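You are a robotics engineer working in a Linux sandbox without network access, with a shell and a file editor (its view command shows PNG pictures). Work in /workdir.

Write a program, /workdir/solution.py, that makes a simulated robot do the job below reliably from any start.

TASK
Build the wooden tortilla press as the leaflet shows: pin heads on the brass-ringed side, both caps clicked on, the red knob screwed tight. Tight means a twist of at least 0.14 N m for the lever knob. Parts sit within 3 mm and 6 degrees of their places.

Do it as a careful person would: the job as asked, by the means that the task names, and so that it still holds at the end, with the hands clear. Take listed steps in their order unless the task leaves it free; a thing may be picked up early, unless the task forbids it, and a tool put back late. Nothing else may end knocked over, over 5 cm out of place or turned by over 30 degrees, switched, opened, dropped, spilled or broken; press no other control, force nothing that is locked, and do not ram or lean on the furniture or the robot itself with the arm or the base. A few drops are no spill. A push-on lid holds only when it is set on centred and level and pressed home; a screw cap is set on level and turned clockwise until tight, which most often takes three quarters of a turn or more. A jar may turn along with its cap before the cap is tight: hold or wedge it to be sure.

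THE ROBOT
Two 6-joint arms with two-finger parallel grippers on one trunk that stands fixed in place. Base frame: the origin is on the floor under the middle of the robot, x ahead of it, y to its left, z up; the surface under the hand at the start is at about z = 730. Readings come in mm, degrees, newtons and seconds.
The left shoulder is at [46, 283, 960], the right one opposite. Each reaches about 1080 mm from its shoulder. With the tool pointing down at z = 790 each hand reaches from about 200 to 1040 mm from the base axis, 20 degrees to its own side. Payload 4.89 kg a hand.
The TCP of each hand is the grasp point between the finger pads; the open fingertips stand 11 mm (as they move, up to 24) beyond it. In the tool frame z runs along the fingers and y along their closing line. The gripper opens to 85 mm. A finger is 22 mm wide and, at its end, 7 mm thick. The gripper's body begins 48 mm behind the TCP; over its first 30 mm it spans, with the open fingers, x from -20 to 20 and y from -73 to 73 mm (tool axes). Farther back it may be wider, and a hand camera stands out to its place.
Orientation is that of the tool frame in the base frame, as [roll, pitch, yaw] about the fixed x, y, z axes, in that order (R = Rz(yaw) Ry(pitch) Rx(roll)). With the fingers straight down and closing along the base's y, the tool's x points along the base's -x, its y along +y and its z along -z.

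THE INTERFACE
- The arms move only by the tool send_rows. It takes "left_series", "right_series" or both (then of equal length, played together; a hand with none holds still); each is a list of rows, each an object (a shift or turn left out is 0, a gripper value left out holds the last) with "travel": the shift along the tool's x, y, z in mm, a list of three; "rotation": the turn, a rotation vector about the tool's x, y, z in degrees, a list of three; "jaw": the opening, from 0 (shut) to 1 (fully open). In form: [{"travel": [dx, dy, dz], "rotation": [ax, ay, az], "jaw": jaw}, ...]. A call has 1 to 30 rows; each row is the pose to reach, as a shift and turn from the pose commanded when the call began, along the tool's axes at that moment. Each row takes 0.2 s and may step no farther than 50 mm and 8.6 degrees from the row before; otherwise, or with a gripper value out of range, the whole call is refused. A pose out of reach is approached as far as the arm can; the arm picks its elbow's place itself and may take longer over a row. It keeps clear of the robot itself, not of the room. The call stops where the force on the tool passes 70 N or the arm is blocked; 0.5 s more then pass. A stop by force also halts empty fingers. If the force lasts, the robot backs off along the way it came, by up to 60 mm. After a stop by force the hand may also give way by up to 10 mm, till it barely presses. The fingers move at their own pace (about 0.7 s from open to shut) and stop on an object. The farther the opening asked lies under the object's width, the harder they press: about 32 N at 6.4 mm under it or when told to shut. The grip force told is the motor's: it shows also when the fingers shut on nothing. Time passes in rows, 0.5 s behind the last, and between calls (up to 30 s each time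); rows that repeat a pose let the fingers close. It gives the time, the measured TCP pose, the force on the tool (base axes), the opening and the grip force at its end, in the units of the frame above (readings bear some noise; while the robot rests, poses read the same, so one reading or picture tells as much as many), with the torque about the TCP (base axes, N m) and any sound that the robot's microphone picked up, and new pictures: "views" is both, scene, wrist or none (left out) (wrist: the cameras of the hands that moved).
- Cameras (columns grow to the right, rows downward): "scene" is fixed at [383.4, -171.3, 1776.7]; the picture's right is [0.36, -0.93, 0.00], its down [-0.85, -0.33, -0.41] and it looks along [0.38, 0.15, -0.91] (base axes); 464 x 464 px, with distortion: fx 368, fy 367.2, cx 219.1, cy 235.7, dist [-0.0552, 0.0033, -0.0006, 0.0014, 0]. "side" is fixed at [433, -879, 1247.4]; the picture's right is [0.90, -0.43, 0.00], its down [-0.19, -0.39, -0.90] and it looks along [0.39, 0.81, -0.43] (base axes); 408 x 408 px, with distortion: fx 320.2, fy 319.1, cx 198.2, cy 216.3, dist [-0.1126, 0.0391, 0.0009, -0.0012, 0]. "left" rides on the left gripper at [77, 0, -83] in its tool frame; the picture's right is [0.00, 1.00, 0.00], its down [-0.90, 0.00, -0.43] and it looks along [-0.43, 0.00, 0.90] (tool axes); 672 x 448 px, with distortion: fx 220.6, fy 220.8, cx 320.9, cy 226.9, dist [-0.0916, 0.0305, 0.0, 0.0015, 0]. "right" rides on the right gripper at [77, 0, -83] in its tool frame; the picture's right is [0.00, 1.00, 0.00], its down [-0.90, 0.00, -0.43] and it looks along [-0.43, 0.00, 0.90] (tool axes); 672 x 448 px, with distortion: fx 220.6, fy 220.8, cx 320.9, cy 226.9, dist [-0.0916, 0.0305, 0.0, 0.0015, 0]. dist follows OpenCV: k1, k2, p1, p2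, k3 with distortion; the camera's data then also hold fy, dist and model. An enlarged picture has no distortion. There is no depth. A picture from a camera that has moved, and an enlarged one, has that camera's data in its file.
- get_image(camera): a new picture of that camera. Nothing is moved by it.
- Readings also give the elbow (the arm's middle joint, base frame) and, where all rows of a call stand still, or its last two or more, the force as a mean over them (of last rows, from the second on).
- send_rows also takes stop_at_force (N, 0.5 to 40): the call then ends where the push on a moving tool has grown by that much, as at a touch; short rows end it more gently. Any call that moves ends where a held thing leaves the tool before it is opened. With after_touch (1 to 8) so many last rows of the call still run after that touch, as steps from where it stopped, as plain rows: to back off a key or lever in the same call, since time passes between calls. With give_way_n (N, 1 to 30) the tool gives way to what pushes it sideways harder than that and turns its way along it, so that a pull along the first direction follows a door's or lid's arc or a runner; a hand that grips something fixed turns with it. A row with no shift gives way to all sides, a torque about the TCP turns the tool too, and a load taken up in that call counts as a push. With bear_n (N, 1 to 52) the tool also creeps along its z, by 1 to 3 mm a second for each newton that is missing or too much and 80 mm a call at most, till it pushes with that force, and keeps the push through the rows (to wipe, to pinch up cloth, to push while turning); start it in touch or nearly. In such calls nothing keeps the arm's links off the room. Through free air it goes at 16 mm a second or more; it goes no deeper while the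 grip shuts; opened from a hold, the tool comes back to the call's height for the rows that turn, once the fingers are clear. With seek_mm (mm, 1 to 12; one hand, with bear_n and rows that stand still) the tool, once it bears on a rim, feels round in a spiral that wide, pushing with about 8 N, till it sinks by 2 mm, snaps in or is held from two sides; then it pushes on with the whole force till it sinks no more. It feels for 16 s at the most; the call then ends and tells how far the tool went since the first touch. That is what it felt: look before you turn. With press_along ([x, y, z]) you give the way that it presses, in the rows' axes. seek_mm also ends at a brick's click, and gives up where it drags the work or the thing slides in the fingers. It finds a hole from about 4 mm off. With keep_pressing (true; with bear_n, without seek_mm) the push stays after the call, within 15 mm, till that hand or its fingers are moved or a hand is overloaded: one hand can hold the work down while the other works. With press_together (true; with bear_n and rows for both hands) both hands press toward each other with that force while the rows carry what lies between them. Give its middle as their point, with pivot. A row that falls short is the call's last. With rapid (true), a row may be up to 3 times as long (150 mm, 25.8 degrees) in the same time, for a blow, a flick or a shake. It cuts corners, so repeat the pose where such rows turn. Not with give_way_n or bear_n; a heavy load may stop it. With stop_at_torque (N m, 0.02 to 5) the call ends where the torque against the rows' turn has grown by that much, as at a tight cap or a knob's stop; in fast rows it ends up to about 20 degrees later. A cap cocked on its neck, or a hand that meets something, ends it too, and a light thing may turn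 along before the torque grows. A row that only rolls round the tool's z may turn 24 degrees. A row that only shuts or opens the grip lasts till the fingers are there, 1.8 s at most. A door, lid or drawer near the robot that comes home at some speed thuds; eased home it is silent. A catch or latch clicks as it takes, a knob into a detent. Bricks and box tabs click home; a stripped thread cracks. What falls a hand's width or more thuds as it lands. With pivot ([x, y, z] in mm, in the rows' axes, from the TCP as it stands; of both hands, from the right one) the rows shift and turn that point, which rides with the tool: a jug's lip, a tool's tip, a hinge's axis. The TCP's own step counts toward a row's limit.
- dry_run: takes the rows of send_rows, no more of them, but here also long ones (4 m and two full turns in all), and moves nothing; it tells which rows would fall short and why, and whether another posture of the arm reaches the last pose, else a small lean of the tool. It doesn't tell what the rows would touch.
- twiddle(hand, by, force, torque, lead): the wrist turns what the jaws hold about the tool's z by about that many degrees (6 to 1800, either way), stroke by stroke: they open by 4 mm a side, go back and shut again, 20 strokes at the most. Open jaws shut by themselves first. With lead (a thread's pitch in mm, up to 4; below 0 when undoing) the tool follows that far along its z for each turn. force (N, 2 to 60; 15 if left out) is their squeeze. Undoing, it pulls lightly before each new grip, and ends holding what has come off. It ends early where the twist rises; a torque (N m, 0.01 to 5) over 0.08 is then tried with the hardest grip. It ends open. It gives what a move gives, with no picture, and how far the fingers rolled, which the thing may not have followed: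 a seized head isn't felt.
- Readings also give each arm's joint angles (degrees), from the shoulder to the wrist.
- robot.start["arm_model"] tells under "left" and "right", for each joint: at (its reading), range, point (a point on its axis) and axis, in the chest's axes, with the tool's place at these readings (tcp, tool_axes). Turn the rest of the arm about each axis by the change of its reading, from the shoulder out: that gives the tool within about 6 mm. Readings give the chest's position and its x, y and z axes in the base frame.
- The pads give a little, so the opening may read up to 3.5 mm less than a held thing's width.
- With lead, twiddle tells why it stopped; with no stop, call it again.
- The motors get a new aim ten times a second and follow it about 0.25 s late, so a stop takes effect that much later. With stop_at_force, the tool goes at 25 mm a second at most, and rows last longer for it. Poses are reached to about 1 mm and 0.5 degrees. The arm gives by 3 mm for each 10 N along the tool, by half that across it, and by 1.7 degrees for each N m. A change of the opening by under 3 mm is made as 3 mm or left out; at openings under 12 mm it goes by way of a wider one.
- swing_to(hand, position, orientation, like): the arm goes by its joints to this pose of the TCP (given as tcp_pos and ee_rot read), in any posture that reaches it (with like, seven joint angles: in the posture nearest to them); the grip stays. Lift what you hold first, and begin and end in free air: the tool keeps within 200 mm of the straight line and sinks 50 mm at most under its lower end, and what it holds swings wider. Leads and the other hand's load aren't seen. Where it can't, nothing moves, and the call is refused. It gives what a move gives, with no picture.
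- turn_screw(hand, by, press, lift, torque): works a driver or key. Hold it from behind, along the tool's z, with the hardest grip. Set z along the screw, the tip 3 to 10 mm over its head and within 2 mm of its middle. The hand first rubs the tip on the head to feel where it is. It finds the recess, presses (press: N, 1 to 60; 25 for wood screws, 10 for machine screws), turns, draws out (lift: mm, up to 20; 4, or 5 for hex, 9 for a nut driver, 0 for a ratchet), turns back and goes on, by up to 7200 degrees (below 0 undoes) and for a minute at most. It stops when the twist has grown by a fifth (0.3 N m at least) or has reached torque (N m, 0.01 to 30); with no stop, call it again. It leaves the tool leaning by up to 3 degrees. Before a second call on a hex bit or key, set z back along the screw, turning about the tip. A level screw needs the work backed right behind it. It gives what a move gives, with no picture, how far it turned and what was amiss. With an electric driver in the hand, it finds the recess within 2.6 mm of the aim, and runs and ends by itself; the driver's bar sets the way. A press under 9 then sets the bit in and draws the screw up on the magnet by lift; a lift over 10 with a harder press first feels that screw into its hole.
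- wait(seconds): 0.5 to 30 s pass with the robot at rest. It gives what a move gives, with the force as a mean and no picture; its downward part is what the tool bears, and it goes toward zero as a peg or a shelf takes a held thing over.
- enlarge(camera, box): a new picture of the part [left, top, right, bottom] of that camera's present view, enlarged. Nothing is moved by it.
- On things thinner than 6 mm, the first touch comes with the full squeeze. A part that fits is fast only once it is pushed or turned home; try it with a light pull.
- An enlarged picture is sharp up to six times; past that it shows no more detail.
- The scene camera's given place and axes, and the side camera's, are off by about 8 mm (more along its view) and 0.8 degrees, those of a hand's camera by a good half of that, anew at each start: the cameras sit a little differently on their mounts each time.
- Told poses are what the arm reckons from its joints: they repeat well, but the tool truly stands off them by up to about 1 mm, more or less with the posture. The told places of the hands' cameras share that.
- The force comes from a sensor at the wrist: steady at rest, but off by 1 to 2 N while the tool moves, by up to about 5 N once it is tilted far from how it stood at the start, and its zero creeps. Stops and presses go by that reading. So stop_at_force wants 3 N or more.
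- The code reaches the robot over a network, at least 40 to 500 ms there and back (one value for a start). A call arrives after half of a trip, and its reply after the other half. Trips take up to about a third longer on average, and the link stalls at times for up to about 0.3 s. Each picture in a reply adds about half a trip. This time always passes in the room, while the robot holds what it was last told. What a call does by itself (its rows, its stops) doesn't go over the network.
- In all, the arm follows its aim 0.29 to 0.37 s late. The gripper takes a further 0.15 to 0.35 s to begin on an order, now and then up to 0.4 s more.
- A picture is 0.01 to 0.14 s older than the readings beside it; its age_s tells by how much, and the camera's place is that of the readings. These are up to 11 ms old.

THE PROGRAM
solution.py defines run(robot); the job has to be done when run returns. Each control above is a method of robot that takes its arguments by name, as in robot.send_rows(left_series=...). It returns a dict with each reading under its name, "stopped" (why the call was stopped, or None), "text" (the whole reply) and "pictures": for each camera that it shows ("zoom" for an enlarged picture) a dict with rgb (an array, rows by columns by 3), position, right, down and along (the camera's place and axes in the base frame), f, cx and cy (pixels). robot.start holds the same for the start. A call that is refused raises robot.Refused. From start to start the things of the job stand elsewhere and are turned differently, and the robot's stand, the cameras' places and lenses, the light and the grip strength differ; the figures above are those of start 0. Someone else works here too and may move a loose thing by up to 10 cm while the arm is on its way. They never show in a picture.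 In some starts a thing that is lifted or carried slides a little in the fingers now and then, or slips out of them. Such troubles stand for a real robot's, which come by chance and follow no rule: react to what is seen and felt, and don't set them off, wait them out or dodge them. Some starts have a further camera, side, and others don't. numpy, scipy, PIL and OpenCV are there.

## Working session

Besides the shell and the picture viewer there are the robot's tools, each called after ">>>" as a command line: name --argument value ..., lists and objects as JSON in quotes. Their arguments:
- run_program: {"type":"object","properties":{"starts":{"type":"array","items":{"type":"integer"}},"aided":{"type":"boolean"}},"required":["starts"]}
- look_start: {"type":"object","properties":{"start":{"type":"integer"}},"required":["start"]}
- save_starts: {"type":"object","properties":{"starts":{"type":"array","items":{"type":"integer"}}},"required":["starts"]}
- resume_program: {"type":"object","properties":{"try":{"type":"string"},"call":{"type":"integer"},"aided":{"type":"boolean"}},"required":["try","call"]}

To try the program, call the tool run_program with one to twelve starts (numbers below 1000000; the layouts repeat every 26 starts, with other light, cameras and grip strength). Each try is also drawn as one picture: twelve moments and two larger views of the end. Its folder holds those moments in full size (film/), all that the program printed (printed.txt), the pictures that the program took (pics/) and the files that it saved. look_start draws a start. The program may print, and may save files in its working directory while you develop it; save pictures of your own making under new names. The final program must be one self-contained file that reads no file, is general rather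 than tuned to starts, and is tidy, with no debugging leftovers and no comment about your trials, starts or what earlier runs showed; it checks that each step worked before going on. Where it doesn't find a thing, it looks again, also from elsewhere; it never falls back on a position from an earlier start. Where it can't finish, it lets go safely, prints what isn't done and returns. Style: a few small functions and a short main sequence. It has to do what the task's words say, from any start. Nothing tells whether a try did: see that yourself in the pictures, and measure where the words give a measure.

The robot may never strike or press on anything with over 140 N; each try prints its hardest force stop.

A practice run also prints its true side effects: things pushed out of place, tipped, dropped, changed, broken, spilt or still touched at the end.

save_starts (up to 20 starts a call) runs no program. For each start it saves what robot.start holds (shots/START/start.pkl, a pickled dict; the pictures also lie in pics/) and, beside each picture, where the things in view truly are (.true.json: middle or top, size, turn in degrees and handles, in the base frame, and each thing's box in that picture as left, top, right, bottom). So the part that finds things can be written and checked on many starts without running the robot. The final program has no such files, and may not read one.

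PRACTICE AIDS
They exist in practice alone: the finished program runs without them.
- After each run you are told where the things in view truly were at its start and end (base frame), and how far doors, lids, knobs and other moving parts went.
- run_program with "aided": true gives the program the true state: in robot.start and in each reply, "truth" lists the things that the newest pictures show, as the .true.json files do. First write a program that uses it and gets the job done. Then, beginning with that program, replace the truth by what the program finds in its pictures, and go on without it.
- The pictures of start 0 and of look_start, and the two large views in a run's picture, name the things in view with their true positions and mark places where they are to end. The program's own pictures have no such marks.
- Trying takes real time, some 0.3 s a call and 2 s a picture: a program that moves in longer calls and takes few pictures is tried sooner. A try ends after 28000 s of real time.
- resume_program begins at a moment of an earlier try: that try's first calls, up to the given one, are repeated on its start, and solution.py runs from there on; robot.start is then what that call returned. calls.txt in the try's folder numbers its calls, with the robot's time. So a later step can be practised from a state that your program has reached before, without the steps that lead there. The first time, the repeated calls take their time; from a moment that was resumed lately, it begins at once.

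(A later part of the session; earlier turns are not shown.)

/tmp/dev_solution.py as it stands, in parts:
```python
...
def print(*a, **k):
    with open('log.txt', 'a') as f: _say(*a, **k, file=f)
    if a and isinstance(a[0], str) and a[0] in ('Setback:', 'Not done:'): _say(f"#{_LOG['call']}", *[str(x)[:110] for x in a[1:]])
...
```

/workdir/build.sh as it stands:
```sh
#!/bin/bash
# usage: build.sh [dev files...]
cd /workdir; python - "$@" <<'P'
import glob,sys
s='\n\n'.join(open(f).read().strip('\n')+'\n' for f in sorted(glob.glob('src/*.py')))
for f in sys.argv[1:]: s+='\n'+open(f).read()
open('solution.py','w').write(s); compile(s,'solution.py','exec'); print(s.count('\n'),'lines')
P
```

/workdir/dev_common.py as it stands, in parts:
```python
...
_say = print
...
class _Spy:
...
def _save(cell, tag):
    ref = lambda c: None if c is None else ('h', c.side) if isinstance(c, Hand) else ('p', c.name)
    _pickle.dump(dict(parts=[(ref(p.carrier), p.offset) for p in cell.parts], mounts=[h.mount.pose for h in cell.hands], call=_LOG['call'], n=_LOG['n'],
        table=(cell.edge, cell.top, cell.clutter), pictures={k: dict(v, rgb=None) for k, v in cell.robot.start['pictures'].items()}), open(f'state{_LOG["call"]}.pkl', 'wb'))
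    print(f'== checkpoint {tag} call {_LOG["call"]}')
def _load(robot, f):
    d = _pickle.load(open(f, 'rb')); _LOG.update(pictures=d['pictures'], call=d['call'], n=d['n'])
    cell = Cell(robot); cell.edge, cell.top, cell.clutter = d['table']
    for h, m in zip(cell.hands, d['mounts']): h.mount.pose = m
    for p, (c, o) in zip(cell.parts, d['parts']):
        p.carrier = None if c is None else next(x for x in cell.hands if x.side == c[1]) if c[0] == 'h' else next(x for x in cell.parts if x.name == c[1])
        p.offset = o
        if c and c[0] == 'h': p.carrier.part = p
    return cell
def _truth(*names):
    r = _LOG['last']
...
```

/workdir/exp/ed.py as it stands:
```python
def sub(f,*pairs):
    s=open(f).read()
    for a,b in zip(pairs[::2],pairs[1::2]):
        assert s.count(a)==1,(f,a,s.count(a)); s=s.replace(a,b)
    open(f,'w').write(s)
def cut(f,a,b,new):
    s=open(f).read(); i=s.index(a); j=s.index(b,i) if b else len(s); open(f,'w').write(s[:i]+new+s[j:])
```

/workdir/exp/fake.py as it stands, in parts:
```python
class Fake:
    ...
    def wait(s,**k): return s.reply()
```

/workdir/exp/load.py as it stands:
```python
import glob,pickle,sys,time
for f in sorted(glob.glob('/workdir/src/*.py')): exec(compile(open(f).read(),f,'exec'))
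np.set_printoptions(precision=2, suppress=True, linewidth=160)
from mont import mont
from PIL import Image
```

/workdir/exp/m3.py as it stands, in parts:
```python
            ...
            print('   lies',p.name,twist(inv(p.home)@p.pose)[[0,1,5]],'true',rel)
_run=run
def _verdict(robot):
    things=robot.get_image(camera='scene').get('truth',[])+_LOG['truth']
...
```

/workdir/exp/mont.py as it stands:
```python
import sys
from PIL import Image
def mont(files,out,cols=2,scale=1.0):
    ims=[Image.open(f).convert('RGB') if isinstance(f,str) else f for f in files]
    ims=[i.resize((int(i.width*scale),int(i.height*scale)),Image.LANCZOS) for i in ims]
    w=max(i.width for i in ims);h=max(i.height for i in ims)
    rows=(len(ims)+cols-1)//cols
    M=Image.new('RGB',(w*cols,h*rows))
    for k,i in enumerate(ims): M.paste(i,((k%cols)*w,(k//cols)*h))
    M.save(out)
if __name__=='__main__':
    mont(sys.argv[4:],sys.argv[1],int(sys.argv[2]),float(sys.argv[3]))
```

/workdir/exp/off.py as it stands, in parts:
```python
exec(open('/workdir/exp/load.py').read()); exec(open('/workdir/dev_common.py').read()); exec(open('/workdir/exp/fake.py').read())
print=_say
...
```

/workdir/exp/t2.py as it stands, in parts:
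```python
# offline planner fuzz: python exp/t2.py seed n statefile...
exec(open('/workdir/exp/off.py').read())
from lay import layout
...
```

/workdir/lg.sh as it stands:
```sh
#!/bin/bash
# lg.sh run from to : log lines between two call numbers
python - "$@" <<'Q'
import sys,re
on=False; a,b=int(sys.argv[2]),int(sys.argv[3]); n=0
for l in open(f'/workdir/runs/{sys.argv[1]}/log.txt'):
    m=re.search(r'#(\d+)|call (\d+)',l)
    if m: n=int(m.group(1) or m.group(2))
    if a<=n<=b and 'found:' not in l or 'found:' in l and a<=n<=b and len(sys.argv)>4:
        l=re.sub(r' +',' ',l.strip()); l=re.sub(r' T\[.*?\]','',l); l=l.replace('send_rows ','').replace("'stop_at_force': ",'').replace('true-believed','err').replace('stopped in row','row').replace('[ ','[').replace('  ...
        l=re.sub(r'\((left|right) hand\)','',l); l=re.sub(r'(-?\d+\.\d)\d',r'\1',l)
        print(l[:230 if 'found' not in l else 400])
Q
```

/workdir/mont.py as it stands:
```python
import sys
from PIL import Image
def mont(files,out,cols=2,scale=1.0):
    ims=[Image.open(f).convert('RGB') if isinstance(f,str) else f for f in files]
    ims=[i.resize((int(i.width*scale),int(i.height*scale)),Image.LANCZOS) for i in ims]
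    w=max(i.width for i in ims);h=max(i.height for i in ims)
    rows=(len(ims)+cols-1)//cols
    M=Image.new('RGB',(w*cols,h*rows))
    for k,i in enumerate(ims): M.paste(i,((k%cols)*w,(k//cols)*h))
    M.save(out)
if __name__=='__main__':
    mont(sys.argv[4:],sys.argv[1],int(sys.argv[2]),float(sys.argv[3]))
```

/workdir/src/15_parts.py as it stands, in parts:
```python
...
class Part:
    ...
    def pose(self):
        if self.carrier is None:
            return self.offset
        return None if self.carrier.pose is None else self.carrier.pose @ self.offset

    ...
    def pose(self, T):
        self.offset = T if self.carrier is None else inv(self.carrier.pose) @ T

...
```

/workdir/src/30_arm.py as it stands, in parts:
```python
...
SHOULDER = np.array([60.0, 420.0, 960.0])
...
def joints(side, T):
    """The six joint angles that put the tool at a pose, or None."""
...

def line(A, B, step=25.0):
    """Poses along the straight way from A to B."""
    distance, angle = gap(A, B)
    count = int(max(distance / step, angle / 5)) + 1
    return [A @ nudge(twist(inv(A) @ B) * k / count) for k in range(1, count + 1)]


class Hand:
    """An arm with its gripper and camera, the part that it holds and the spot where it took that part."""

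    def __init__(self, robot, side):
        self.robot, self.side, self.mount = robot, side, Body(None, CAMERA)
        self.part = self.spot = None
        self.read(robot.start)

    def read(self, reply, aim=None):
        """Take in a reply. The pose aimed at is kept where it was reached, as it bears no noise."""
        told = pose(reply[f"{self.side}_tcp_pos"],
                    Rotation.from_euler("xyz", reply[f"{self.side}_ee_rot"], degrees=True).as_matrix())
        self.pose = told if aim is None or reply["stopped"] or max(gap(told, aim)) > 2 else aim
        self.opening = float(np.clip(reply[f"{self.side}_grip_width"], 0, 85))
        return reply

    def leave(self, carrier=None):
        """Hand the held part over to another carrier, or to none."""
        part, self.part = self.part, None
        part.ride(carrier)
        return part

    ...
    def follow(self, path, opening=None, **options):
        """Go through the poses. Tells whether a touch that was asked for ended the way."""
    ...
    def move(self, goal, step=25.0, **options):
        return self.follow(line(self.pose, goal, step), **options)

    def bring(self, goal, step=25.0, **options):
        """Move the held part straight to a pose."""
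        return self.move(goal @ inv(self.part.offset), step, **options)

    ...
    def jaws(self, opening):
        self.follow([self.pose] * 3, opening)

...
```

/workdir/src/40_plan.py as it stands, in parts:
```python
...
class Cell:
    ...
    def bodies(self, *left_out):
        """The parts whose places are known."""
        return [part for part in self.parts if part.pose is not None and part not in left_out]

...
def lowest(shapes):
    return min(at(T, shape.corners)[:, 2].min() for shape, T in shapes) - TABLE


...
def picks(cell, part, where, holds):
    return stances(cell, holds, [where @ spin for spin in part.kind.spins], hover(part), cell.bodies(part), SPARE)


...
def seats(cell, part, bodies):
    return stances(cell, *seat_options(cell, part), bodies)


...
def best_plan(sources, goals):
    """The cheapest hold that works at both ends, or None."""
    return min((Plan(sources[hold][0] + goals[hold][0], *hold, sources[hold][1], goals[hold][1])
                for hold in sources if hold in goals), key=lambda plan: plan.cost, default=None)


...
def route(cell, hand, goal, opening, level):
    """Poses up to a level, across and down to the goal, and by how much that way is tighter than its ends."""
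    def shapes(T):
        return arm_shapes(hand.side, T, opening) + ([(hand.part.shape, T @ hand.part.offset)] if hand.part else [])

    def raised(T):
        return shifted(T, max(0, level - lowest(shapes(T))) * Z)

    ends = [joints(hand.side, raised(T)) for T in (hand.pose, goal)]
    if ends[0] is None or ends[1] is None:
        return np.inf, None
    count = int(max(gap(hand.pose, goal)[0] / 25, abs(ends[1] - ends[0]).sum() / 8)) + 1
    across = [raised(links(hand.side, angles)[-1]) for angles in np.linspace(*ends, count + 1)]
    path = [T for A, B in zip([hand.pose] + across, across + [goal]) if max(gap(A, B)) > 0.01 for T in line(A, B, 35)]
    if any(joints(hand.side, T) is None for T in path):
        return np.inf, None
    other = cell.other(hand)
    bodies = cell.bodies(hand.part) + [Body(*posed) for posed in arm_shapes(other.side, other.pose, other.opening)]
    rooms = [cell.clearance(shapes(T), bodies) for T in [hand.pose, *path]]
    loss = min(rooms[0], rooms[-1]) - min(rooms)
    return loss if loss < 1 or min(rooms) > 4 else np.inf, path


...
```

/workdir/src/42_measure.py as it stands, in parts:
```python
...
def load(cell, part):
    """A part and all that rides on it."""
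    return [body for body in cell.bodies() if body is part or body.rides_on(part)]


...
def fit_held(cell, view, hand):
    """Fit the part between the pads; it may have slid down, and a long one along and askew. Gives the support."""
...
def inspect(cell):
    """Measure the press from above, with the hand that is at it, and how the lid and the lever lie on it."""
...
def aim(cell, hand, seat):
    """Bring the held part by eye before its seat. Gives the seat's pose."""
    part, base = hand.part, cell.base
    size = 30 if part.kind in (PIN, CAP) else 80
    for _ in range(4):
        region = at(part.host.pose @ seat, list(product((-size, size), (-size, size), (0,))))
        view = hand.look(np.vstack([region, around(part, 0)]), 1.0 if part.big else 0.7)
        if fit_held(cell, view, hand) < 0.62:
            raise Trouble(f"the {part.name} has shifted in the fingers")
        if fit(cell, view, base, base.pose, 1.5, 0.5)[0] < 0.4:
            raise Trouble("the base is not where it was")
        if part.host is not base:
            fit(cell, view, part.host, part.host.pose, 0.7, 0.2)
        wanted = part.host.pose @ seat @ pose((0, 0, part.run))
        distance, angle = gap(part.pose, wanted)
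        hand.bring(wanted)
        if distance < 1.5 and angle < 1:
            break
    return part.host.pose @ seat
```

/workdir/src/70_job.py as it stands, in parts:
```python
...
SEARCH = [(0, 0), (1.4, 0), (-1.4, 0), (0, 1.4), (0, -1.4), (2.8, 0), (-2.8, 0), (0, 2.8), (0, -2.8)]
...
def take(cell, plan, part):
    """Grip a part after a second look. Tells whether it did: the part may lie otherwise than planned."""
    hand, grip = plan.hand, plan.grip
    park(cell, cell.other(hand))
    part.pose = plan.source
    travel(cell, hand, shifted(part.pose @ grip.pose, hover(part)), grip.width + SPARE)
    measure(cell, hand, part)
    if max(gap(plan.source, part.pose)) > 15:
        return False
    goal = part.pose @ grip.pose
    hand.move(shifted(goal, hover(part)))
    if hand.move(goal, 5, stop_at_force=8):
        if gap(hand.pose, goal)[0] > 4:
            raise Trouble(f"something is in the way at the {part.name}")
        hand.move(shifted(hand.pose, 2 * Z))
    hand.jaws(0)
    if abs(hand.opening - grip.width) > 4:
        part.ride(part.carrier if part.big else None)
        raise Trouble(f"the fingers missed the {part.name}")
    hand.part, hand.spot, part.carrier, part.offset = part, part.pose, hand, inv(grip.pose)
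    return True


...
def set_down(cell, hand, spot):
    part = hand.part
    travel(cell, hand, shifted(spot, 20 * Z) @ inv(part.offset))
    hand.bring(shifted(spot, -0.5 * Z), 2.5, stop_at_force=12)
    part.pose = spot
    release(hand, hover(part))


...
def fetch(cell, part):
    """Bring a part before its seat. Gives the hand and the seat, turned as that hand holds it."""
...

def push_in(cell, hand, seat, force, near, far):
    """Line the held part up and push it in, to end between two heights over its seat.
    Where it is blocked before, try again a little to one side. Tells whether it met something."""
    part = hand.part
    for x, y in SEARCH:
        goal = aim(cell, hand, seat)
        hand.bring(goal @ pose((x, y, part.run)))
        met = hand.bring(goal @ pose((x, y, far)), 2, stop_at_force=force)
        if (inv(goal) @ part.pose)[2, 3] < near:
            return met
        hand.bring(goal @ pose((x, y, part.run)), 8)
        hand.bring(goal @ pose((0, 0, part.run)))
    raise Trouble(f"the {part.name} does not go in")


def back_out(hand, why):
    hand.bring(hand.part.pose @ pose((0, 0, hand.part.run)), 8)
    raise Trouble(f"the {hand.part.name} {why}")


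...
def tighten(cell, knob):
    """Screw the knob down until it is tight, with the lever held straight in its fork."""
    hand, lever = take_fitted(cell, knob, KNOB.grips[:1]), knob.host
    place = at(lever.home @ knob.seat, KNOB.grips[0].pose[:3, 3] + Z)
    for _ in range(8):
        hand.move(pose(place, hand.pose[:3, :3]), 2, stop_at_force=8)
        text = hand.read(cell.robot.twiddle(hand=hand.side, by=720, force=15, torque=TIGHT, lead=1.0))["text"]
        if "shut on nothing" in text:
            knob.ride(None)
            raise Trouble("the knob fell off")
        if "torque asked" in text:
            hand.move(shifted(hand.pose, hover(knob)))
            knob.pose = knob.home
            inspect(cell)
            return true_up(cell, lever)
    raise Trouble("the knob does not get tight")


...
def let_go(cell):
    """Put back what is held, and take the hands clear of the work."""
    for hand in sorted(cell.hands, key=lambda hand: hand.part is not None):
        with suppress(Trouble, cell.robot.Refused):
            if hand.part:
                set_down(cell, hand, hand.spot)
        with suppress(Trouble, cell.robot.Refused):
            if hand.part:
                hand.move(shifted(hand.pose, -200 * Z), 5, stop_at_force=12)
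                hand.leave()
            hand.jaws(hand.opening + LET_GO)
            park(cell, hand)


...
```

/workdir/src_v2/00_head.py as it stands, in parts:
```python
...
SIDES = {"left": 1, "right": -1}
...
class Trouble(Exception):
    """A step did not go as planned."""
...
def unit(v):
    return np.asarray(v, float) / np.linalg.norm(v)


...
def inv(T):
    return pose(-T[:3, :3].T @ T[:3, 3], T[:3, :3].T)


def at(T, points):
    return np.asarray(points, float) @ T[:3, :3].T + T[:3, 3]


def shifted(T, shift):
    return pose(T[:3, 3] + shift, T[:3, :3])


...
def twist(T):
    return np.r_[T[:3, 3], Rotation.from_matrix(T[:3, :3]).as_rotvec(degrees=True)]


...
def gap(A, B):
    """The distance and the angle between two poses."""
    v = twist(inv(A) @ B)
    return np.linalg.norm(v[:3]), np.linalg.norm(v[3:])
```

```bash
cd /workdir && grep -n -A8 "^ #91 " runs/022_start7/log.txt | cut -c1-400; sed -n '88,96p' runs/022_start7/calls.txt; python mont.py v/a.png 2 1 runs/022_start7/o005.png runs/022_start7/o006.png runs/022_start7/o010.png runs/022_start7/o013.png; cp solution.py /tmp/dev_solution.py && cat > solution.py <<'E'
def run(robot):
    print("\n".join(l for l in robot.start["text"].split("\n") if not l.startswith(("right","chest","truth")))[:1200])
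E
```

```text
68: #91 send_rows {'stop_at_force': 14} l p[ 725.7 -131.6  821.8] F[-2.7  0.2 -1.9] T[0.07 0.1  0.03] w30.0 stopped in row 19 (left hand): touch
69-Setback: the left hand was held up on its way
70->> #92 let_go 
71->> #93 set_down  left 
72- #94 send_rows {'stop_at_force': 12} l p[ 725.1 -128.6  821.6] F[ 0.9  0.8 -2.9] T[-0.07  0.15  0.06] w30.0 stopped in row 9 (left hand): touch
73->> #95 take_stock 
74-== checkpoint survey call 95
75-   found: base [ 0.8 -1.   0.2] t0; lid -; lid pin [ 0.7 -1.   0. ] t94; lid cap [ 1.5  0.3 -0.5] t0; block [ 1.  1. -0.] t0; lever [0.8 0.1 0.4] t0; lever pin [ 1.7 -0.2  0.1] t94; lever cap [ 2.4 -0.5 -0.5] t0; knob [ 1.1  0.1 -0.3] t0;
76-Setback: not found: lid
88 161.9 s send_rows
89 162.7 s send_rows
90 169.4 s send_rows
91 173.7 s send_rows
92 175.4 s send_rows
93 176.6 s send_rows
94 178.9 s send_rows
95 180.4 s send_rows
96 187.1 s send_rows
```

>>> resume_program --try "022_start7" --call 92 --aided true

```text
start 7: the program ran to its end; ended at 175 s after 0 calls; force stops 0; side effects: tp lid is still touched; picture: runs/023_start7/film.png
truly, at the start (base frame, mm): press base middle [835.0, -135.0, 790.0], turned -91.0 degrees; press lid middle [876.0, 149.0, 759.0], turned -98.0 degrees; pressure block middle [844.0, -275.0, 737.0], turned -124.0 degrees; press lever middle [815.0, -405.0, 749.0], turned -76.0 degrees; hinge pin middle [685.0, 136.0, 737.0], turned -1.0 degrees; hinge pin middle [738.0, 124.0, 737.0], turned 10.0 degrees; lever knob middle [860.0, -505.0, 745.0], turned -76.0 degrees; pin cap middle [877.0, 5.0, 738.0], turned -120.0 degrees; pin cap middle [986.0, -408.0, 738.0], turned 173.0 degrees
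truly, at the end (base frame, mm): press base middle [717.0, -135.0, 790.0], turned -79.0 degrees; press lid middle [732.0, -128.0, 833.0], turned -79.0 degrees; pressure block middle [844.0, -275.0, 737.0], turned -124.0 degrees; press lever middle [815.0, -405.0, 749.0], turned -76.0 degrees; hinge pin middle [685.0, 136.0, 737.0], turned -1.0 degrees; hinge pin middle [738.0, 124.0, 737.0], turned 10.0 degrees; lever knob middle [860.0, -505.0, 745.0], turned -76.0 degrees; pin cap middle [877.0, 5.0, 738.0], turned -120.0 degrees; pin cap middle [986.0, -408.0, 738.0], turned 173.0 degrees; domino box middle [400.0, -780.0, 775.0], turned 4.0 degrees
time_s: 175.4
left_tcp_pos: [725.2, -128.6, 850.5]
left_ee_rot: [-179.6, -18.2, -168.9]
left_force: [2.0, -0.7, -6.3]
left_torque: [0.08, 0.3, -0.03]
left_grip_width: 30.0
left_gripper_force: 27.8
left_joint angles: [27.3, 79.2, 0.0, 1.2, 66.2, 78.4, 37.0]
left_elbow: [428.2, 222.1, 1040.1]
left hand out of reach, approached as far as the arm can: row 5 (row 5: joint 3 at its end (1 is at the shoulder); short by 8.0 mm and 0.0 degrees)
left joints allow a turn about the tool's z of: [210.0, -130.0]
```

```bash
cd /workdir && cp /tmp/dev_solution.py solution.py && grep -n "#10[0-9]\|#9[5-9]" runs/022_start9/log.txt | cut -c1-200 | head; sed -n '95,108p' runs/022_start9/calls.txt | tr '\n' ';'; ./lg.sh 022_start9 28 80 | grep -v "fit o" | cut -c1-150; ls runs/022_start9/film; python mont.py v/b.png 3 1 runs/022_start9/film/0[5-7]*.png
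```

```text
55: #95 send_rows {'stop_at_force': 14} r p[ 745.2 -162.5  805.6] F[ 0.2  0.2 -5.3] T[ 0.04  0.36 -0.01] w30.1 stopped in row 27 (right hand): touch
56:>> #97 inspect
58:>> #97 let_go 
59:>> #99 take_stock 
63:>> #106 let_go 
64:>> #108 take_stock 
95 256.4 s send_rows;96 258.1 s send_rows;97 259.8 s send_rows;98 261.5 s send_rows;99 263.3 s send_rows;100 267.4 s send_rows;101 268.5 s wait;102 268.6 s enlarge;103 271.7 s send_rows;104 272.8 s wait;105 272.9 s enlarge;106 279.1 s send_rows;107 280.5 s send_rows;108 282.3 s send_rows;>> #28 slide_base
>> #28 shift lever cap
>> #28 take [right cost 1.5 grip 0.0 to [660. 0. 730.]] lever cap
measured lever cap err [-0.5 0.1 -0.4] t0
#34 {8} r p[670. -141.7 755.] F[-1.8 -2.4 3.3] w34.4
>> #35 set_down right
#39 {12} r p[659.3 -10.2 754.9] F[-0.1 -2. 0.] w17.6
>> #41 take [right cost 0.0 grip 0.0 to [729.4 -162.0 729.5]] base
measured base err [-0.2 -0.1 0.1] t0
#46 {8} r p[745.4 -136.9 842.9] F[0.2 -0.3 -0.4] w78.8
#48 {20} r p[625.5 -167. 843.2] F[3.9 1.6 -0.5] w63.2
>> #50 inspect
measured base err [-0.5 -0.8 0.7] t0
== checkpoint lay_on lid call 53
>> #53 shift lid
>> #53 take [left cost 5.6 grip 0.8 to [900. 80. 730.]] lid
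measured lid err [1.5 -0.7 -0.4] t0
#59 {8} l p[914.8 126.4 779.8] F[0.1 -0.4 0.7] w46.4
>> #60 set_down left
#62 {12} l p[891.6 79.9 779.6] F[1. -0.6 -3.7] w30.1
>> #64 take [right cost 4.2 grip 1.5 to [730.4 -162.3 757.1]] lid
measured lid err [-1.8 0.4 -0.3] t0
#71 {8} r p[890.5 79.4 779.6] F[-0.9 -2. 1.1] w46.4
>> #75 aim right
held lid err [0.1 -0.3 0.1] t0 -> [-0.2 -0.1 0.1] t0 base [-0.5 -0.7 0.4] t0
#80 {14} r p[740.2 -161.7 852.] F[0.9 0. -6.7] w30.1
00_0s.png
01_18s.png
02_42s.png
03_98s.png
04_122s.png
05_151s.png
06_180s.png
07_220s.png
08_267s.png
09_317s.png
10_375s.png
11_398s.png
```

View /workdir/v/a.png

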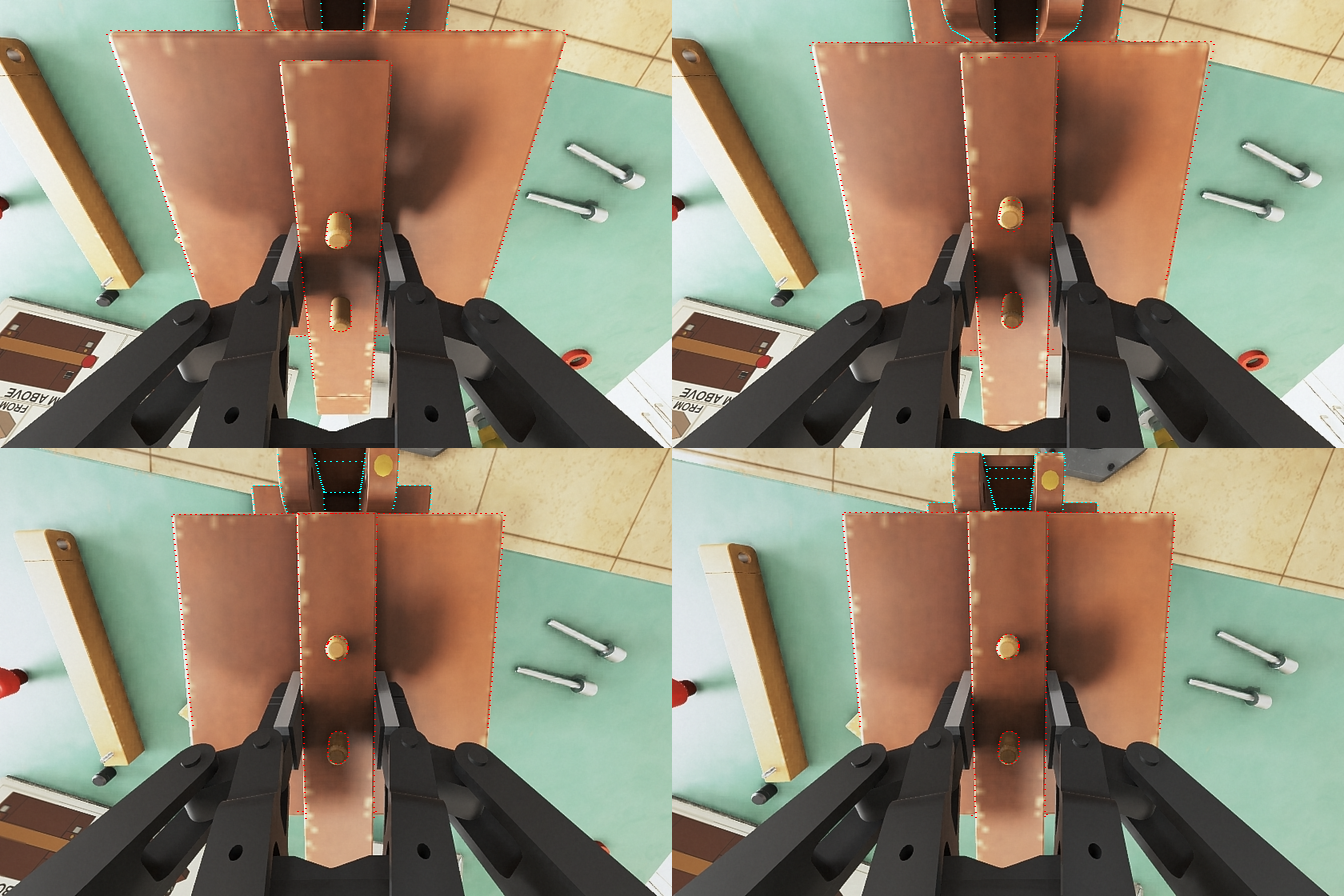

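```bash
cd /workdir && ./lg.sh 022_start8 183 200 | cut -c1-170; echo; ./lg.sh 022_start1 150 218 x | cut -c1-230; for r in runs/022_*; do grep -h "lies\|true_up" $r/log.txt | sed 's/  */ /g; s/lies//' | tr '\n' ';' | cut -c1-900; echo; done
```

```text
>> #184 aim right
fit o030 f246 lever sup 0.2 [0.1 -0.2 0.0 -0.0 0.1 0.2]
fit o030 f246 lever sup 0.7 [-0.1 -0.6 -2.3 -8.2 -0.0 -0.0]
held lever err [2.1 -0.8 -7.2] t11 -> [0.3 -1.4 -2.5] t11 base [1.1 -1.6 1.5] t0
fit o030 f246 base sup 0.9 [0.0 -0.1 -2.1 -0.0 0.0 -0.0]
fit o031 f271 lever sup 0.7 [0.2 0.0 0.0 -0.1 -0.0 -0.3]
fit o031 f271 lever sup 0.9 [0.0 -0.9 -1.7 -2.8 0.0 0.0]
held lever err [-0.1 -0.8 -2.9] t2 -> [-0. -0.8 -0.3] t2 base [1.2 -1.5 1.6] t0
fit o031 f271 base sup 0.9 [0.1 0.5 -1.5 -0. 0. 0.0]
fit o032 f279 lever sup 0.9 [0.0 0.0 -0.1 -0.0 0.0 -0.0]
fit o032 f279 lever sup 0.9 [0.0 -0.0 -0.4 -0.2 0.0 0.0]
held lever err [-0.4 -0.6 0.1] t0 -> [-0.4 -0.5 0.3] t0 base [0.7 -1.6 1.1] t0
fit o032 f279 base sup 0.9 [0.2 0.4 -1.5 -0.0 0.0 -0.0]
#195 {14} r p[684.1 -118.6 861.] F[0.3 -0.1 1.7] w29.9 row 19 : touch
>> #197 aim right
fit o033 f279 lever sup 0.2 [0.0 -0.0 0. -0.0 0.0 0.0]
fit o033 f279 lever sup 0.3 [-0.0 4.3 4.2 -2.3 -0.1 -0.1]
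held lever err [2.4 -0.7 -7.5] t11 -> [-2.5 -2.1 -11.] t11 base [0.1 -1.4 1.] t0
Setback: the lever has shifted in the fingers
>> #199 let_go
>> #200 set_down right

#157 {8} r p[901. -337.7 758.9] F[-0.1 0.2 0.6] w46.4
#159 {} r p[847.4 -208.6 863.] F[0.1 -0.3 0.5] w0.0 row 10 : the held thing left the tool; the commanded pose is now the measured one
Setback: the lever slipped out of the fingers
>> #159 let_go
>> #162 take_stock
== checkpoint survey call 162
found: base [0.7 -1. 0.2] t0; lever [-9.3 -3.1 16.1] t15; lever pin [1.6 -0.9 0.] t94; lever cap [0.5 -0.4 -0.5] t0; knob [2.1 1. -0.3] t0;
>> #176 slide_base
>> #176 inspect
fit o024 f356 base sup 0.9 [-0.3 0.5 -0.2 -0.0 -0.0 -0.1]
measured base err [0. -1.1 -0.3] t0
fit o024 f356 base sup 0.8 [0.2 0.1 -0.1 -0.0 -0.0 0.0]
fit o024 f356 lid sup 0.9 [-0.2 -0.6 0.4 -0. 0. -0.2]
lies lid [-0.2 -0.9 -0.5] true [-0.9 -0.2]
== checkpoint lay_on lever call 180
>> #180 take [right cost 2.3 grip 0.0 to [763.0 -73.2 819.8]] lever
fit o025 f294 lever sup 0.4 [6.1 0.3 0.4 0. 0. 2.9]
measured lever err [-9.3 -3.1 16.1] t15
Setback: the lever is not where it was
>> #183 let_go
>> #186 take_stock
== checkpoint survey call 186
found: base [0.4 -0.7 -0.2] t0; lever [-9.2 -3.1 16.1] t15; lever pin [1.4 -0.8 0.] t94; lever cap [1.1 0.2 -0.5] t0; knob [1.6 0.4 -0.3] t0;
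>> #200 slide_base
>> #200 inspect
fit o026 f356 base sup 0.9 [-0.1 0.1 0.1 -0.0 -0.0 -0.1]
measured base err [0.2 -0.8 -0.7] t0
fit o026 f356 base sup 0.8 [-0.0 -0. -0.1 -0. -0.0 0.]
fit o026 f356 lid sup 0.9 [-0.0 0.0 0.4 -0. 0. -0.0]
lies lid [-0.2 -0.8 -0.5] true [-0.9 -0.2]
== checkpoint lay_on lever call 204
>> #204 take [right cost 2.3 grip 0.0 to [762.8 -73.2 819.8]] lever
fit o027 f294 lever sup 0.7 [13.1 0.7 0.8 -0. 0. 3.4]
fit o028 f1217 body sup 0.4 [0.3 0.1 0.0 0. 0. 0.]
fit o029 f1224 body sup 0.0 [0.1 -0.3 -0.0 -0. 0. 0.]
measured lever err [0.1 4.8 15.1] t15
#213 {8} r p[859.7 -255.7 758.5] F[-0.1 0.2 0.5] w46.1
>> #215 aim right
fit o030 f209 lever sup 0.1 [0.0 0.0 0.0 -0. 0.0 -0.0]
fit o030 f209 lever sup 0.1 [0.1 3.6 2.2 -1.0 0.0 -0.1]
held lever err [-1.8 0.7 14.9] t7 -> [-5.2 2.8 12.9] t7 base [1.1 4.2 -0.4] t0
Setback: the lever has shifted in the fingers
>> #217 let_go
>> #218 set_down right
  lid [ 0.1 0.03 -0.24] true [-0.5 1.12];>> #64 true_up lid;  lid [ 0.06 -0.06 -0.23] true [-0.37 0.23];  lid [ 0.12 -0.27 -0.25] true [-0.03 0.24];  lid [ 0.05 -0.31 -0.26] true [-0.03 0.24];  lid [-0.22 -0.93 -0.51] true [-0.92 -0.23];  lid [-0.23 -0.86 -0.53] true [-0.92 -0.23];  lid [-0.84 -1.45 -0.77] true [ 0.05 -1.2 ];  lid [-0.9 -1.38 -0.83] true [ 0.05 -1.2 ];  lever [-0.73 0.06 0.15] true [-0.12 0.5 ];>> #293 true_up lever;  lid [-0.96 -1.45 -0.82] true [-0.74 -1.81];  lever [-0.62 0.24 0.13] true [-0.91 -0.11];  lid [-1. -1.35 -0.89] true [-1.35 -1.02];  lever [-0.76 0.02 0.16] true [-1.53 0.67];  lid [-0.95 -1.36 -0.85] true [-1.35 -1.02];  lever [-0.84 -0.42 0.11] true [-0.91 -0.11];  lid [-0.94 -1.25 -0.81] true [-0.57 -0.41];  lever [ 1.25 -1. -0.42] true [1.28 0.33];>> #390 true_up lever;

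  lid [0.49 0.98 0.17] true [-0.6 1.09];>> #66 true_up lid;  lid [0.49 0.95 0.14] true [0.4 1.02];  lid [0.46 0.35 0.14] true [0.33 0.02];  lid [0.45 0.29 0.1 ] true [0.33 0.02];  lid [ 0.44 0.38 -0.03] true [0.33 0.02];  lever [ 0.75 -0.31 -0.3 ] true [ 0.05 -0.87];>> #152 true_up lever;  lid [ 0.6 0.46 -0.07] true [0.33 0.02];  lever [ 1.21 0.37 -0.02] true [1.12 0.06];  lid [0.53 0.44 0.01] true [0.33 0.02];  lever [1.13 0.32 0.06] true [1.12 0.06];  lid [ 0.51 0.42 -0.08] true [0.33 0.02];  lever [ 1.12 0.41 -0.26] true [1.12 0.06];  lid [ 0.5 0.2 -0.02] true [0.33 0.02];  lever [ 0.64 -0.66 0.26] true [ 0.05 -0.87];>> #248 true_up lever;

  lid [-0.82 0.33 0.05] true [-0. 0.1];>> #63 true_up lid;  lid [-0.71 0.4 -0.07] true [-0.25 1.1 ];  lid [-0.6 -0.23 -0.24] true [-0.34 0.1 ];  lid [-0.6 -0.16 -0.15] true [-0.34 0.1 ];  lid [-0.51 -0.26 -0.19] true [-0.34 0.1 ];  lever [-0.66 -1.15 -0.02] true [-0.69 -0.78];>> #226 true_up lever;  lid [-0.47 -0.14 -0.2 ] true [-0.34 0.1 ];  lever [-0.35 0.34 0.15] true [-0.51 1.21];  lid [-0.85 -0.16 -0.21] true [-0. 0.1];  lever [-0.72 0.15 0.27] true [0.68 0.12];  lid [-0.55 -0.31 -0.38] true [0.1 1.1];  lever [-0.37 -0.58 0.15] true [0.68 0.12];  lid [-0.69 -0.28 -0.21] true [0.1 1.1];  lever [-0.8 -1.41 -0.07] true [0.68 0.12];  lid [-0.78 -0.25 -0.26] true [0.1 1.1];  lever [-0.03 -0.56 -0.14] true [1.78 1.01];>> #368 true_up lever;


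  lid [-0.3 -0.31 -0.16] true [-0.48 -0.03];>> #65 true_up lid;  lid [-0.36 -0.37 -0.14] true [ 0.16 -0.32];  lid [-0.46 -0.16 -0.01] true [-0.81 -0.04];  lid [-0.69 -0.24 0.02] true [-0.81 -0.04];  lid [-0.61 -0.22 -0.05] true [-0.81 -0.04];  lid [-0.72 -0.09 -0.04] true [-0.81 -0.04];  lever [-0.66 -0.13 0.3 ] true [-0.95 -1.06];>> #255 true_up lever;  lid [-0.42 -0.36 -0.08] true [ 0.16 -0.32];  lever [-0.38 0.29 0.48] true [-0.67 -0.1 ];  lid [ 0.06 -0.09 0.12] true [-0.81 -0.04];  lever [0.5 0.42 0.68] true [-1.36 1.13];  lid [-0.81 -0.05 -0.06] true [-0.81 -0.04];  lever [-0.68 0.55 0.14] true [-1.63 0.17];  lid [-0.1 -0.04 0.21] true [-0.81 -0.04];  lever [1.44 0.81 0.44] true [-0.4 0.86];>> #360 true_up lever;
```

```bash
cd /workdir && for r in runs/022_start{2,8,10} runs/020_start{4,7}; do awk '/checkpoint lay_on lever/{f=1} f&&/stop_at_force/{print; n++} n>=3{exit}' $r/log.txt | cut -c1-130; done; grep -n "24" src_v1/*.py | grep -i lever | head -5; grep -rn "lever" exp/u*.py exp/m*.py exp/g*.py | grep -i "mass\|torque\|weigh" | head
```

```text
 #198 send_rows {'stop_at_force': 8} r p[ 781.5 -480.8  758.5] F[-0.7  0.   0.8] T[ 0.03 -0.08  0.02] w46.0 
 #201 send_rows {'stop_at_force': 12} r p[ 818.  -376.1  759.3] F[-0.6 -1.1  2. ] T[ 0.   -0.12  0.07] w29.9 
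 #213 send_rows {'stop_at_force': 8} r p[ 820.3 -380.6  758. ] F[-0.5  0.1  1.3] T[ 0.01 -0.07  0.02] w46.5 
 #152 send_rows {'stop_at_force': 8} r p[ 788.8 -401.6  757.6] F[-0.6  0.1  0.2] T[-0.02 -0.06  0.03] w46.3 
 #169 send_rows {'stop_at_force': 14} r p[ 690.5 -117.1  863.9] F[-1.1  0.1  3.6] T[-0.02  0.25  0.  ] w29.9 stopped in row 18 (ri
 #182 send_rows {'stop_at_force': 14} r p[ 688.  -120.3  862.3] F[ 0.7 -0.1 -0.1] T[ 0.06 -0.14  0.06] w29.9 stopped in row 19 (ri
 #140 send_rows {'stop_at_force': 8} r p[ 752.7 -448.4  758.2] F[ 0.1 -0.4  0.3] T[0.09 0.   0.  ] w46.4 
 #147 send_rows {'stop_at_force': 14} r p[ 692.9 -197.6  847.9] F[ 0.4 -0.5  0.9] T[0.14 0.07 0.  ] w29.9 stopped in row 28 (right
 #158 send_rows {'stop_at_force': 8} l p[678.6  93.5 758. ] F[-0.5  0.9 -0.4] T[-0.14 -0.07  0.04] w34.1 
 #161 send_rows {'stop_at_force': 8} r p[ 998.8 -191.3  765.4] F[ 0.9  1.4 -0.2] T[-0.19  0.12 -0.1 ] w46.0 
 #164 send_rows {'stop_at_force': 12} r p[ 864.5 -379.5  768.5] F[-0.1  0.   4.8] T[-0.09  0.29 -0.11] w32.4 
 #175 send_rows {'stop_at_force': 8} r p[ 927.8 -352.7  758.3] F[0.3 1.1 0.4] T[-0.14  0.07 -0.04] w45.6 
 #146 send_rows {'stop_at_force': 8} r p[ 775.8 -414.7  756.8] F[-0.4 -0.1 -0.5] T[ 0.03 -0.02  0.01] w46.4 
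 #153 send_rows {'stop_at_force': 14} r p[ 692.3 -140.2  847. ] F[-0.3  0.4  0.6] T[0.   0.02 0.  ] w30.0 stopped in row 27 (right
 #156 send_rows {'stop_at_force': 14} r p[ 693.  -141.4  846.9] F[0.2 0.4 0. ] T[ 0.02  0.01 -0.02] w30.0 stopped in row 7 (right 
```

```bash
cd /workdir && cat > /tmp/e.py <<'E'
exec(open('exp/ed.py').read())
sub('dev_common.py',"mounts=[h.mount.pose for h in cell.hands],","mounts=[h.mount.pose for h in cell.hands], hands=[(h.pose,h.opening) for h in cell.hands],")
sub('exp/off.py',"    return cell\ndef draw","    for h,(T,w) in zip(cell.hands,pickle.load(open(f,'rb')).get('hands',[])): h.pose=R.T[h.side]=T; h.opening=R.w[h.side]=w\n    return cell\ndef draw")
sub('exp/m3.py',"_run=run\n","""_travel=travel
def travel(cell,hand,goal,opening=None):
    try: _travel(cell,hand,goal,opening)
    except Trouble as e:
        if 'no clear' in str(e): _save(cell,'noway'); print('   noway',hand.side,goal.round(3).tolist(),opening)
        raise
_run=run
""")
E
python /tmp/e.py; grep -n checkpoint runs/022_start10/log.txt; cat > exp/m5.py <<'E'
def run(robot):
    robot=_Spy(robot); cell=_load(robot,'/workdir/runs/022_start10/state132.pkl')
    base,lid,pin,cap,block,lever,pin2,cap2,knob=cell.parts
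    goals=seats(cell,lever,cell.bodies(lever)); plan=best_plan(picks(cell,lever,lever.pose,goals),goals)
    hand=plan.hand
    take(cell,plan,lever)
    def w():
        r=robot.wait(seconds=2); return np.array(r[hand.side+'_force']),np.array(r[hand.side+'_torque'])
    hand.move(shifted(hand.pose,20*Z)); F1,T1=w()
    hand.move(shifted(hand.pose,-20*Z)); hand.leave(); hand.jaws(46); hand.move(shifted(hand.pose,20*Z)); F0,T0=w()
    R=lever.pose[:3,:3]
    _say('F',F1-F0,'T in lever',(T1-T0)@R,'tcp in lever',at(inv(lever.pose),hand.pose[:3,3]))
E
```

```text
15:== checkpoint lay_on lid call 40
37:== checkpoint push_pin lid pin call 66
57:== checkpoint click_cap lid cap call 87
77:== checkpoint lay_on block call 114
95:== checkpoint lay_on lever call 131
116:== checkpoint push_pin lever pin call 152
149:== checkpoint click_cap lever cap call 183
171:== checkpoint start_knob knob call 207
197:== checkpoint tighten knob call 232
```

```bash
cd /workdir && sed -i 's/state132/state131/' exp/m5.py && ./build.sh dev_common.py exp/m5.py
```

```text
1447 lines
```

>>> resume_program --try "022_start10" --call 131 --aided true

```text
start 10: the program ran to its end; ended at 342 s after 17 calls; force stops 0; side effects: none; picture: runs/024_start10/film.png
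truly, at the start (base frame, mm): press base middle [796.0, -166.0, 790.0], turned -98.0 degrees; press lid middle [889.0, 171.0, 759.0], turned 1.0 degrees; pressure block middle [880.0, -311.0, 737.0], turned 88.0 degrees; press lever middle [793.0, -447.0, 749.0], turned -89.0 degrees; hinge pin middle [684.0, 43.0, 737.0], turned 21.0 degrees; hinge pin middle [737.0, 174.0, 737.0], turned 42.0 degrees; lever knob middle [801.0, -553.0, 745.0], turned 175.0 degrees; pin cap middle [736.0, -14.0, 738.0], turned 27.0 degrees; pin cap middle [793.0, -322.0, 738.0], turned -42.0 degrees
truly, at the end (base frame, mm): press base middle [718.0, -196.0, 790.0], turned -86.0 degrees; press lid middle [737.0, -195.0, 787.0], turned -86.0 degrees; pressure block middle [719.0, -196.0, 813.0], turned 94.0 degrees; press lever middle [794.0, -447.0, 749.0], turned -89.0 degrees; hinge pin middle [684.0, 43.0, 737.0], turned 21.0 degrees; hinge pin middle [822.0, -186.0, 792.0], turned 3.0 degrees; lever knob middle [801.0, -553.0, 745.0], turned 175.0 degrees; pin cap middle [825.0, -230.0, 793.0], turned 4.0 degrees; pin cap middle [793.0, -322.0, 738.0], turned -42.0 degrees; tortilla press leaflet middle [1107.0, -315.0, 863.0], turned -91.0 degrees
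F [ 0.2  0.3 -1.9] T in lever [-0.09 -0.05  0.  ] tcp in lever [  0.   -24.    47.25]
```

```bash
cd /workdir && cat > /tmp/e.py <<'E'
exec(open('exp/ed.py').read())
sub('src/30_arm.py','''def line(A, B''','''def within_reach(side, T):
    """The pose, drawn toward the shoulder as far as it takes to keep the elbow bent."""
    way = 5 * unit((SHOULDER * (1, SIDES[side], 1) - T[:3, 3]) * (1, 1, 0))
    for _ in range(30):
        angles = joints(side, T)
        if angles is not None and angles[2] > 14:
            break
        T = shifted(T, way)
    return T


def line(A, B''',
'''the part that it holds and the spot where it took that part."""''','''the part that it holds and the plan by which it took that part."""''',
'self.part = self.spot = None','self.part = self.plan = None')
sub('src/40_plan.py','return shifted(T, max(0, level - lowest(shapes(T))) * Z)','return within_reach(hand.side, shifted(T, max(0, level - lowest(shapes(T))) * Z))',
'if any(joints(hand.side, T) is None for T in path):','if any(joints(hand.side, T) is None for T in path[1:]):')
sub('src/42_measure.py','''        if fit_held(cell, view, hand) < 0.62:
''','''        if fit_held(cell, view, hand) < 0.62 or gap(inv(part.offset), hand.plan.grip.pose)[1] > 7:
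''')
f='src/70_job.py'
sub(f,'hand.part, hand.spot, part.carrier, part.offset = part, part.pose, hand, inv(grip.pose)',
'hand.part, hand.plan, part.carrier, part.offset = part, plan._replace(source=part.pose), hand, inv(grip.pose)',
'''    part = hand.part
    travel(cell, hand, shifted(spot, 20 * Z) @ inv(part.offset))
    hand.bring(shifted(spot, -0.5 * Z), 2.5, stop_at_force=12)
''','''    part, goal = hand.part, spot @ hand.plan.grip.pose
    travel(cell, hand, shifted(goal, (35 if part.big else 20) * Z))
    hand.move(shifted(goal, -0.5 * Z), 2.5, stop_at_force=12)
''','hand.spot)','hand.plan.source)','for _ in range(8):\n        try:','for _ in range(12):\n        try:')
cut(f,'def push_in(','def back_out','''def way_in(part, far):
    """The part's poses on its way to a height over its seat. A tongue sways as it enters its fork."""
    sway = [(2.2 * np.sin(k * np.pi / 4), -2, 37 - 0.4 * k) for k in range(33)] + [(0, 0, 14)]
    stations = [pose(point) for point in ((0, 0, part.run), *(sway if part.big else ()), (0, 0, far))]
    return [T for A, B in zip(stations, stations[1:]) for T in line(A, B, 2)]


def push_in(cell, hand, seat, force, near, far):
    """Line the held part up and push it in, to end between two heights over its seat.
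    Where it is blocked before, try again a little to one side. Tells whether it met something."""
    part, before = hand.part, pose((0, 0, hand.part.run))
    for x, y in SEARCH:
        goal = aim(cell, hand, seat) @ pose((x, y, 0))
        hand.bring(goal @ before)
        met = hand.follow([goal @ T @ inv(part.offset) for T in way_in(part, far)], stop_at_force=force)
        if (inv(goal) @ part.pose)[2, 3] < near:
            return met
        hand.bring(goal @ before, 8)
        hand.bring(part.host.pose @ seat @ before)
    raise Trouble(f"the {part.name} does not go in")


''')
sub('dev_common.py',"if c and c[0] == 'h': p.carrier.part = p","if c and c[0] == 'h': p.carrier.part = p")
E
python /tmp/e.py && cat > exp/m5.py <<'E'
def run(robot):
    robot=_Spy(robot); cell=_load(robot,'/workdir/runs/022_start7/state40.pkl')
    base,lid,pin,cap,block,lever,pin2,cap2,knob=cell.parts
    hand,seat=fetch(cell,lid)
    for e in (0,2,-2,3,-3):
        goal=aim(cell,hand,seat)@pose((e,0,0)); hand.bring(goal@pose((0,0,lid.run)))
        met=hand.follow([goal @ T @ inv(lid.offset) for T in way_in(lid, -9)], stop_at_force=14)
        s=(inv(goal)@lid.pose)[2,3]; b=base.pose
        hand.bring(goal@pose((0,0,lid.run)),8); hand.bring(base.pose@seat@pose((0,0,lid.run)))
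        try: aim(cell,hand,seat)
        except Trouble as t:
            _say(e,t,s); set_down(cell,hand,hand.plan.source); inspect(cell); hand,seat=fetch(cell,lid); continue
        _say(e,met,round(s,1),'base moved',twist(inv(b)@base.pose)[[0,1,5]],'turned in grip',gap(inv(lid.offset),hand.plan.grip.pose))
E
./build.sh dev_common.py exp/m5.py
```

```text
1466 lines
```

>>> resume_program --try "022_start7" --call 40 --aided true

```text
start 7: the program ran to its end; ended at 389 s after 128 calls; force stops 0; side effects: tp lid is still touched; picture: runs/025_start7/film.png
truly, at the start (base frame, mm): press base middle [835.0, -135.0, 790.0], turned -91.0 degrees; press lid middle [876.0, 149.0, 759.0], turned -98.0 degrees; pressure block middle [844.0, -275.0, 737.0], turned -124.0 degrees; press lever middle [815.0, -405.0, 749.0], turned -76.0 degrees; hinge pin middle [685.0, 136.0, 737.0], turned -1.0 degrees; hinge pin middle [738.0, 124.0, 737.0], turned 10.0 degrees; lever knob middle [860.0, -505.0, 745.0], turned -76.0 degrees; pin cap middle [877.0, 5.0, 738.0], turned -120.0 degrees; pin cap middle [986.0, -408.0, 738.0], turned 173.0 degrees
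truly, at the end (base frame, mm): press base middle [719.0, -134.0, 790.0], turned -79.0 degrees; press lid middle [739.0, -131.0, 891.0], turned -79.0 degrees; pressure block middle [844.0, -275.0, 737.0], turned -124.0 degrees; press lever middle [815.0, -405.0, 749.0], turned -76.0 degrees; hinge pin middle [685.0, 136.0, 737.0], turned -1.0 degrees; hinge pin middle [738.0, 124.0, 737.0], turned 10.0 degrees; lever knob middle [860.0, -505.0, 745.0], turned -76.0 degrees; pin cap middle [877.0, 5.0, 738.0], turned -120.0 degrees; pin cap middle [986.0, -408.0, 738.0], turned 173.0 degrees; domino box middle [400.0, -780.0, 775.0], turned 4.0 degrees
0 True -0.2 base moved [ 0.02  0.11 -0.  ] turned in grip (np.float64(0.640375722144945), np.float64(0.3909530537129911))
2 the lid has shifted in the fingers 13.998688510055104
-2 True 0.0 base moved [-0.09  0.11 -0.02] turned in grip (np.float64(1.4683930183510117), np.float64(0.36413913799283726))
3 the lid has shifted in the fingers 13.918787934371267
-3 the lid has shifted in the fingers 14.122677772657767
```

```bash
cd /workdir && sed -i 's/(2.2 \* np.sin(k \* np.pi \/ 4), -2/(3.5 * np.sin(k * np.pi \/ 4), -2/' src/70_job.py && sed -i 's/for T in line(A, B, 2)\]/for T in line(A, B, 2.6)]/' src/70_job.py && ./build.sh dev_common.py exp/m5.py
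```

```text
1466 lines
```

>>> resume_program --try "022_start7" --call 40 --aided true

```text
start 7: the program ran to its end; ended at 287 s after 92 calls; force stops 0; side effects: tp lid is still touched; picture: runs/026_start7/film.png
truly, at the start (base frame, mm): press base middle [835.0, -135.0, 790.0], turned -91.0 degrees; press lid middle [876.0, 149.0, 759.0], turned -98.0 degrees; pressure block middle [844.0, -275.0, 737.0], turned -124.0 degrees; press lever middle [815.0, -405.0, 749.0], turned -76.0 degrees; hinge pin middle [685.0, 136.0, 737.0], turned -1.0 degrees; hinge pin middle [738.0, 124.0, 737.0], turned 10.0 degrees; lever knob middle [860.0, -505.0, 745.0], turned -76.0 degrees; pin cap middle [877.0, 5.0, 738.0], turned -120.0 degrees; pin cap middle [986.0, -408.0, 738.0], turned 173.0 degrees
truly, at the end (base frame, mm): press base middle [717.0, -133.0, 790.0], turned -78.0 degrees; press lid middle [735.0, -131.0, 893.0], turned -79.0 degrees; pressure block middle [844.0, -275.0, 737.0], turned -124.0 degrees; press lever middle [815.0, -405.0, 749.0], turned -76.0 degrees; hinge pin middle [685.0, 136.0, 737.0], turned -1.0 degrees; hinge pin middle [738.0, 124.0, 737.0], turned 10.0 degrees; lever knob middle [860.0, -505.0, 745.0], turned -76.0 degrees; pin cap middle [877.0, 5.0, 738.0], turned -120.0 degrees; pin cap middle [986.0, -408.0, 738.0], turned 173.0 degrees; domino box middle [400.0, -780.0, 775.0], turned 4.0 degrees
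0 True -0.2 base moved [-0.09  0.1  -0.03] turned in grip (np.float64(0.7483541744525919), np.float64(0.3548449644588835))
2 True -0.3 base moved [-0.06 -0.25  0.02] turned in grip (np.float64(0.7823564306982275), np.float64(0.4113574309907626))
-2 True 0.3 base moved [-0.35 -0.01 -0.05] turned in grip (np.float64(0.832261845334867), np.float64(0.47044120301214143))
3 the lid has shifted in the fingers 13.910120388812857
-3 True -0.2 base moved [-0.04  0.68 -0.  ] turned in grip (np.float64(0.4988193538591839), np.float64(0.12035831022857446))
```

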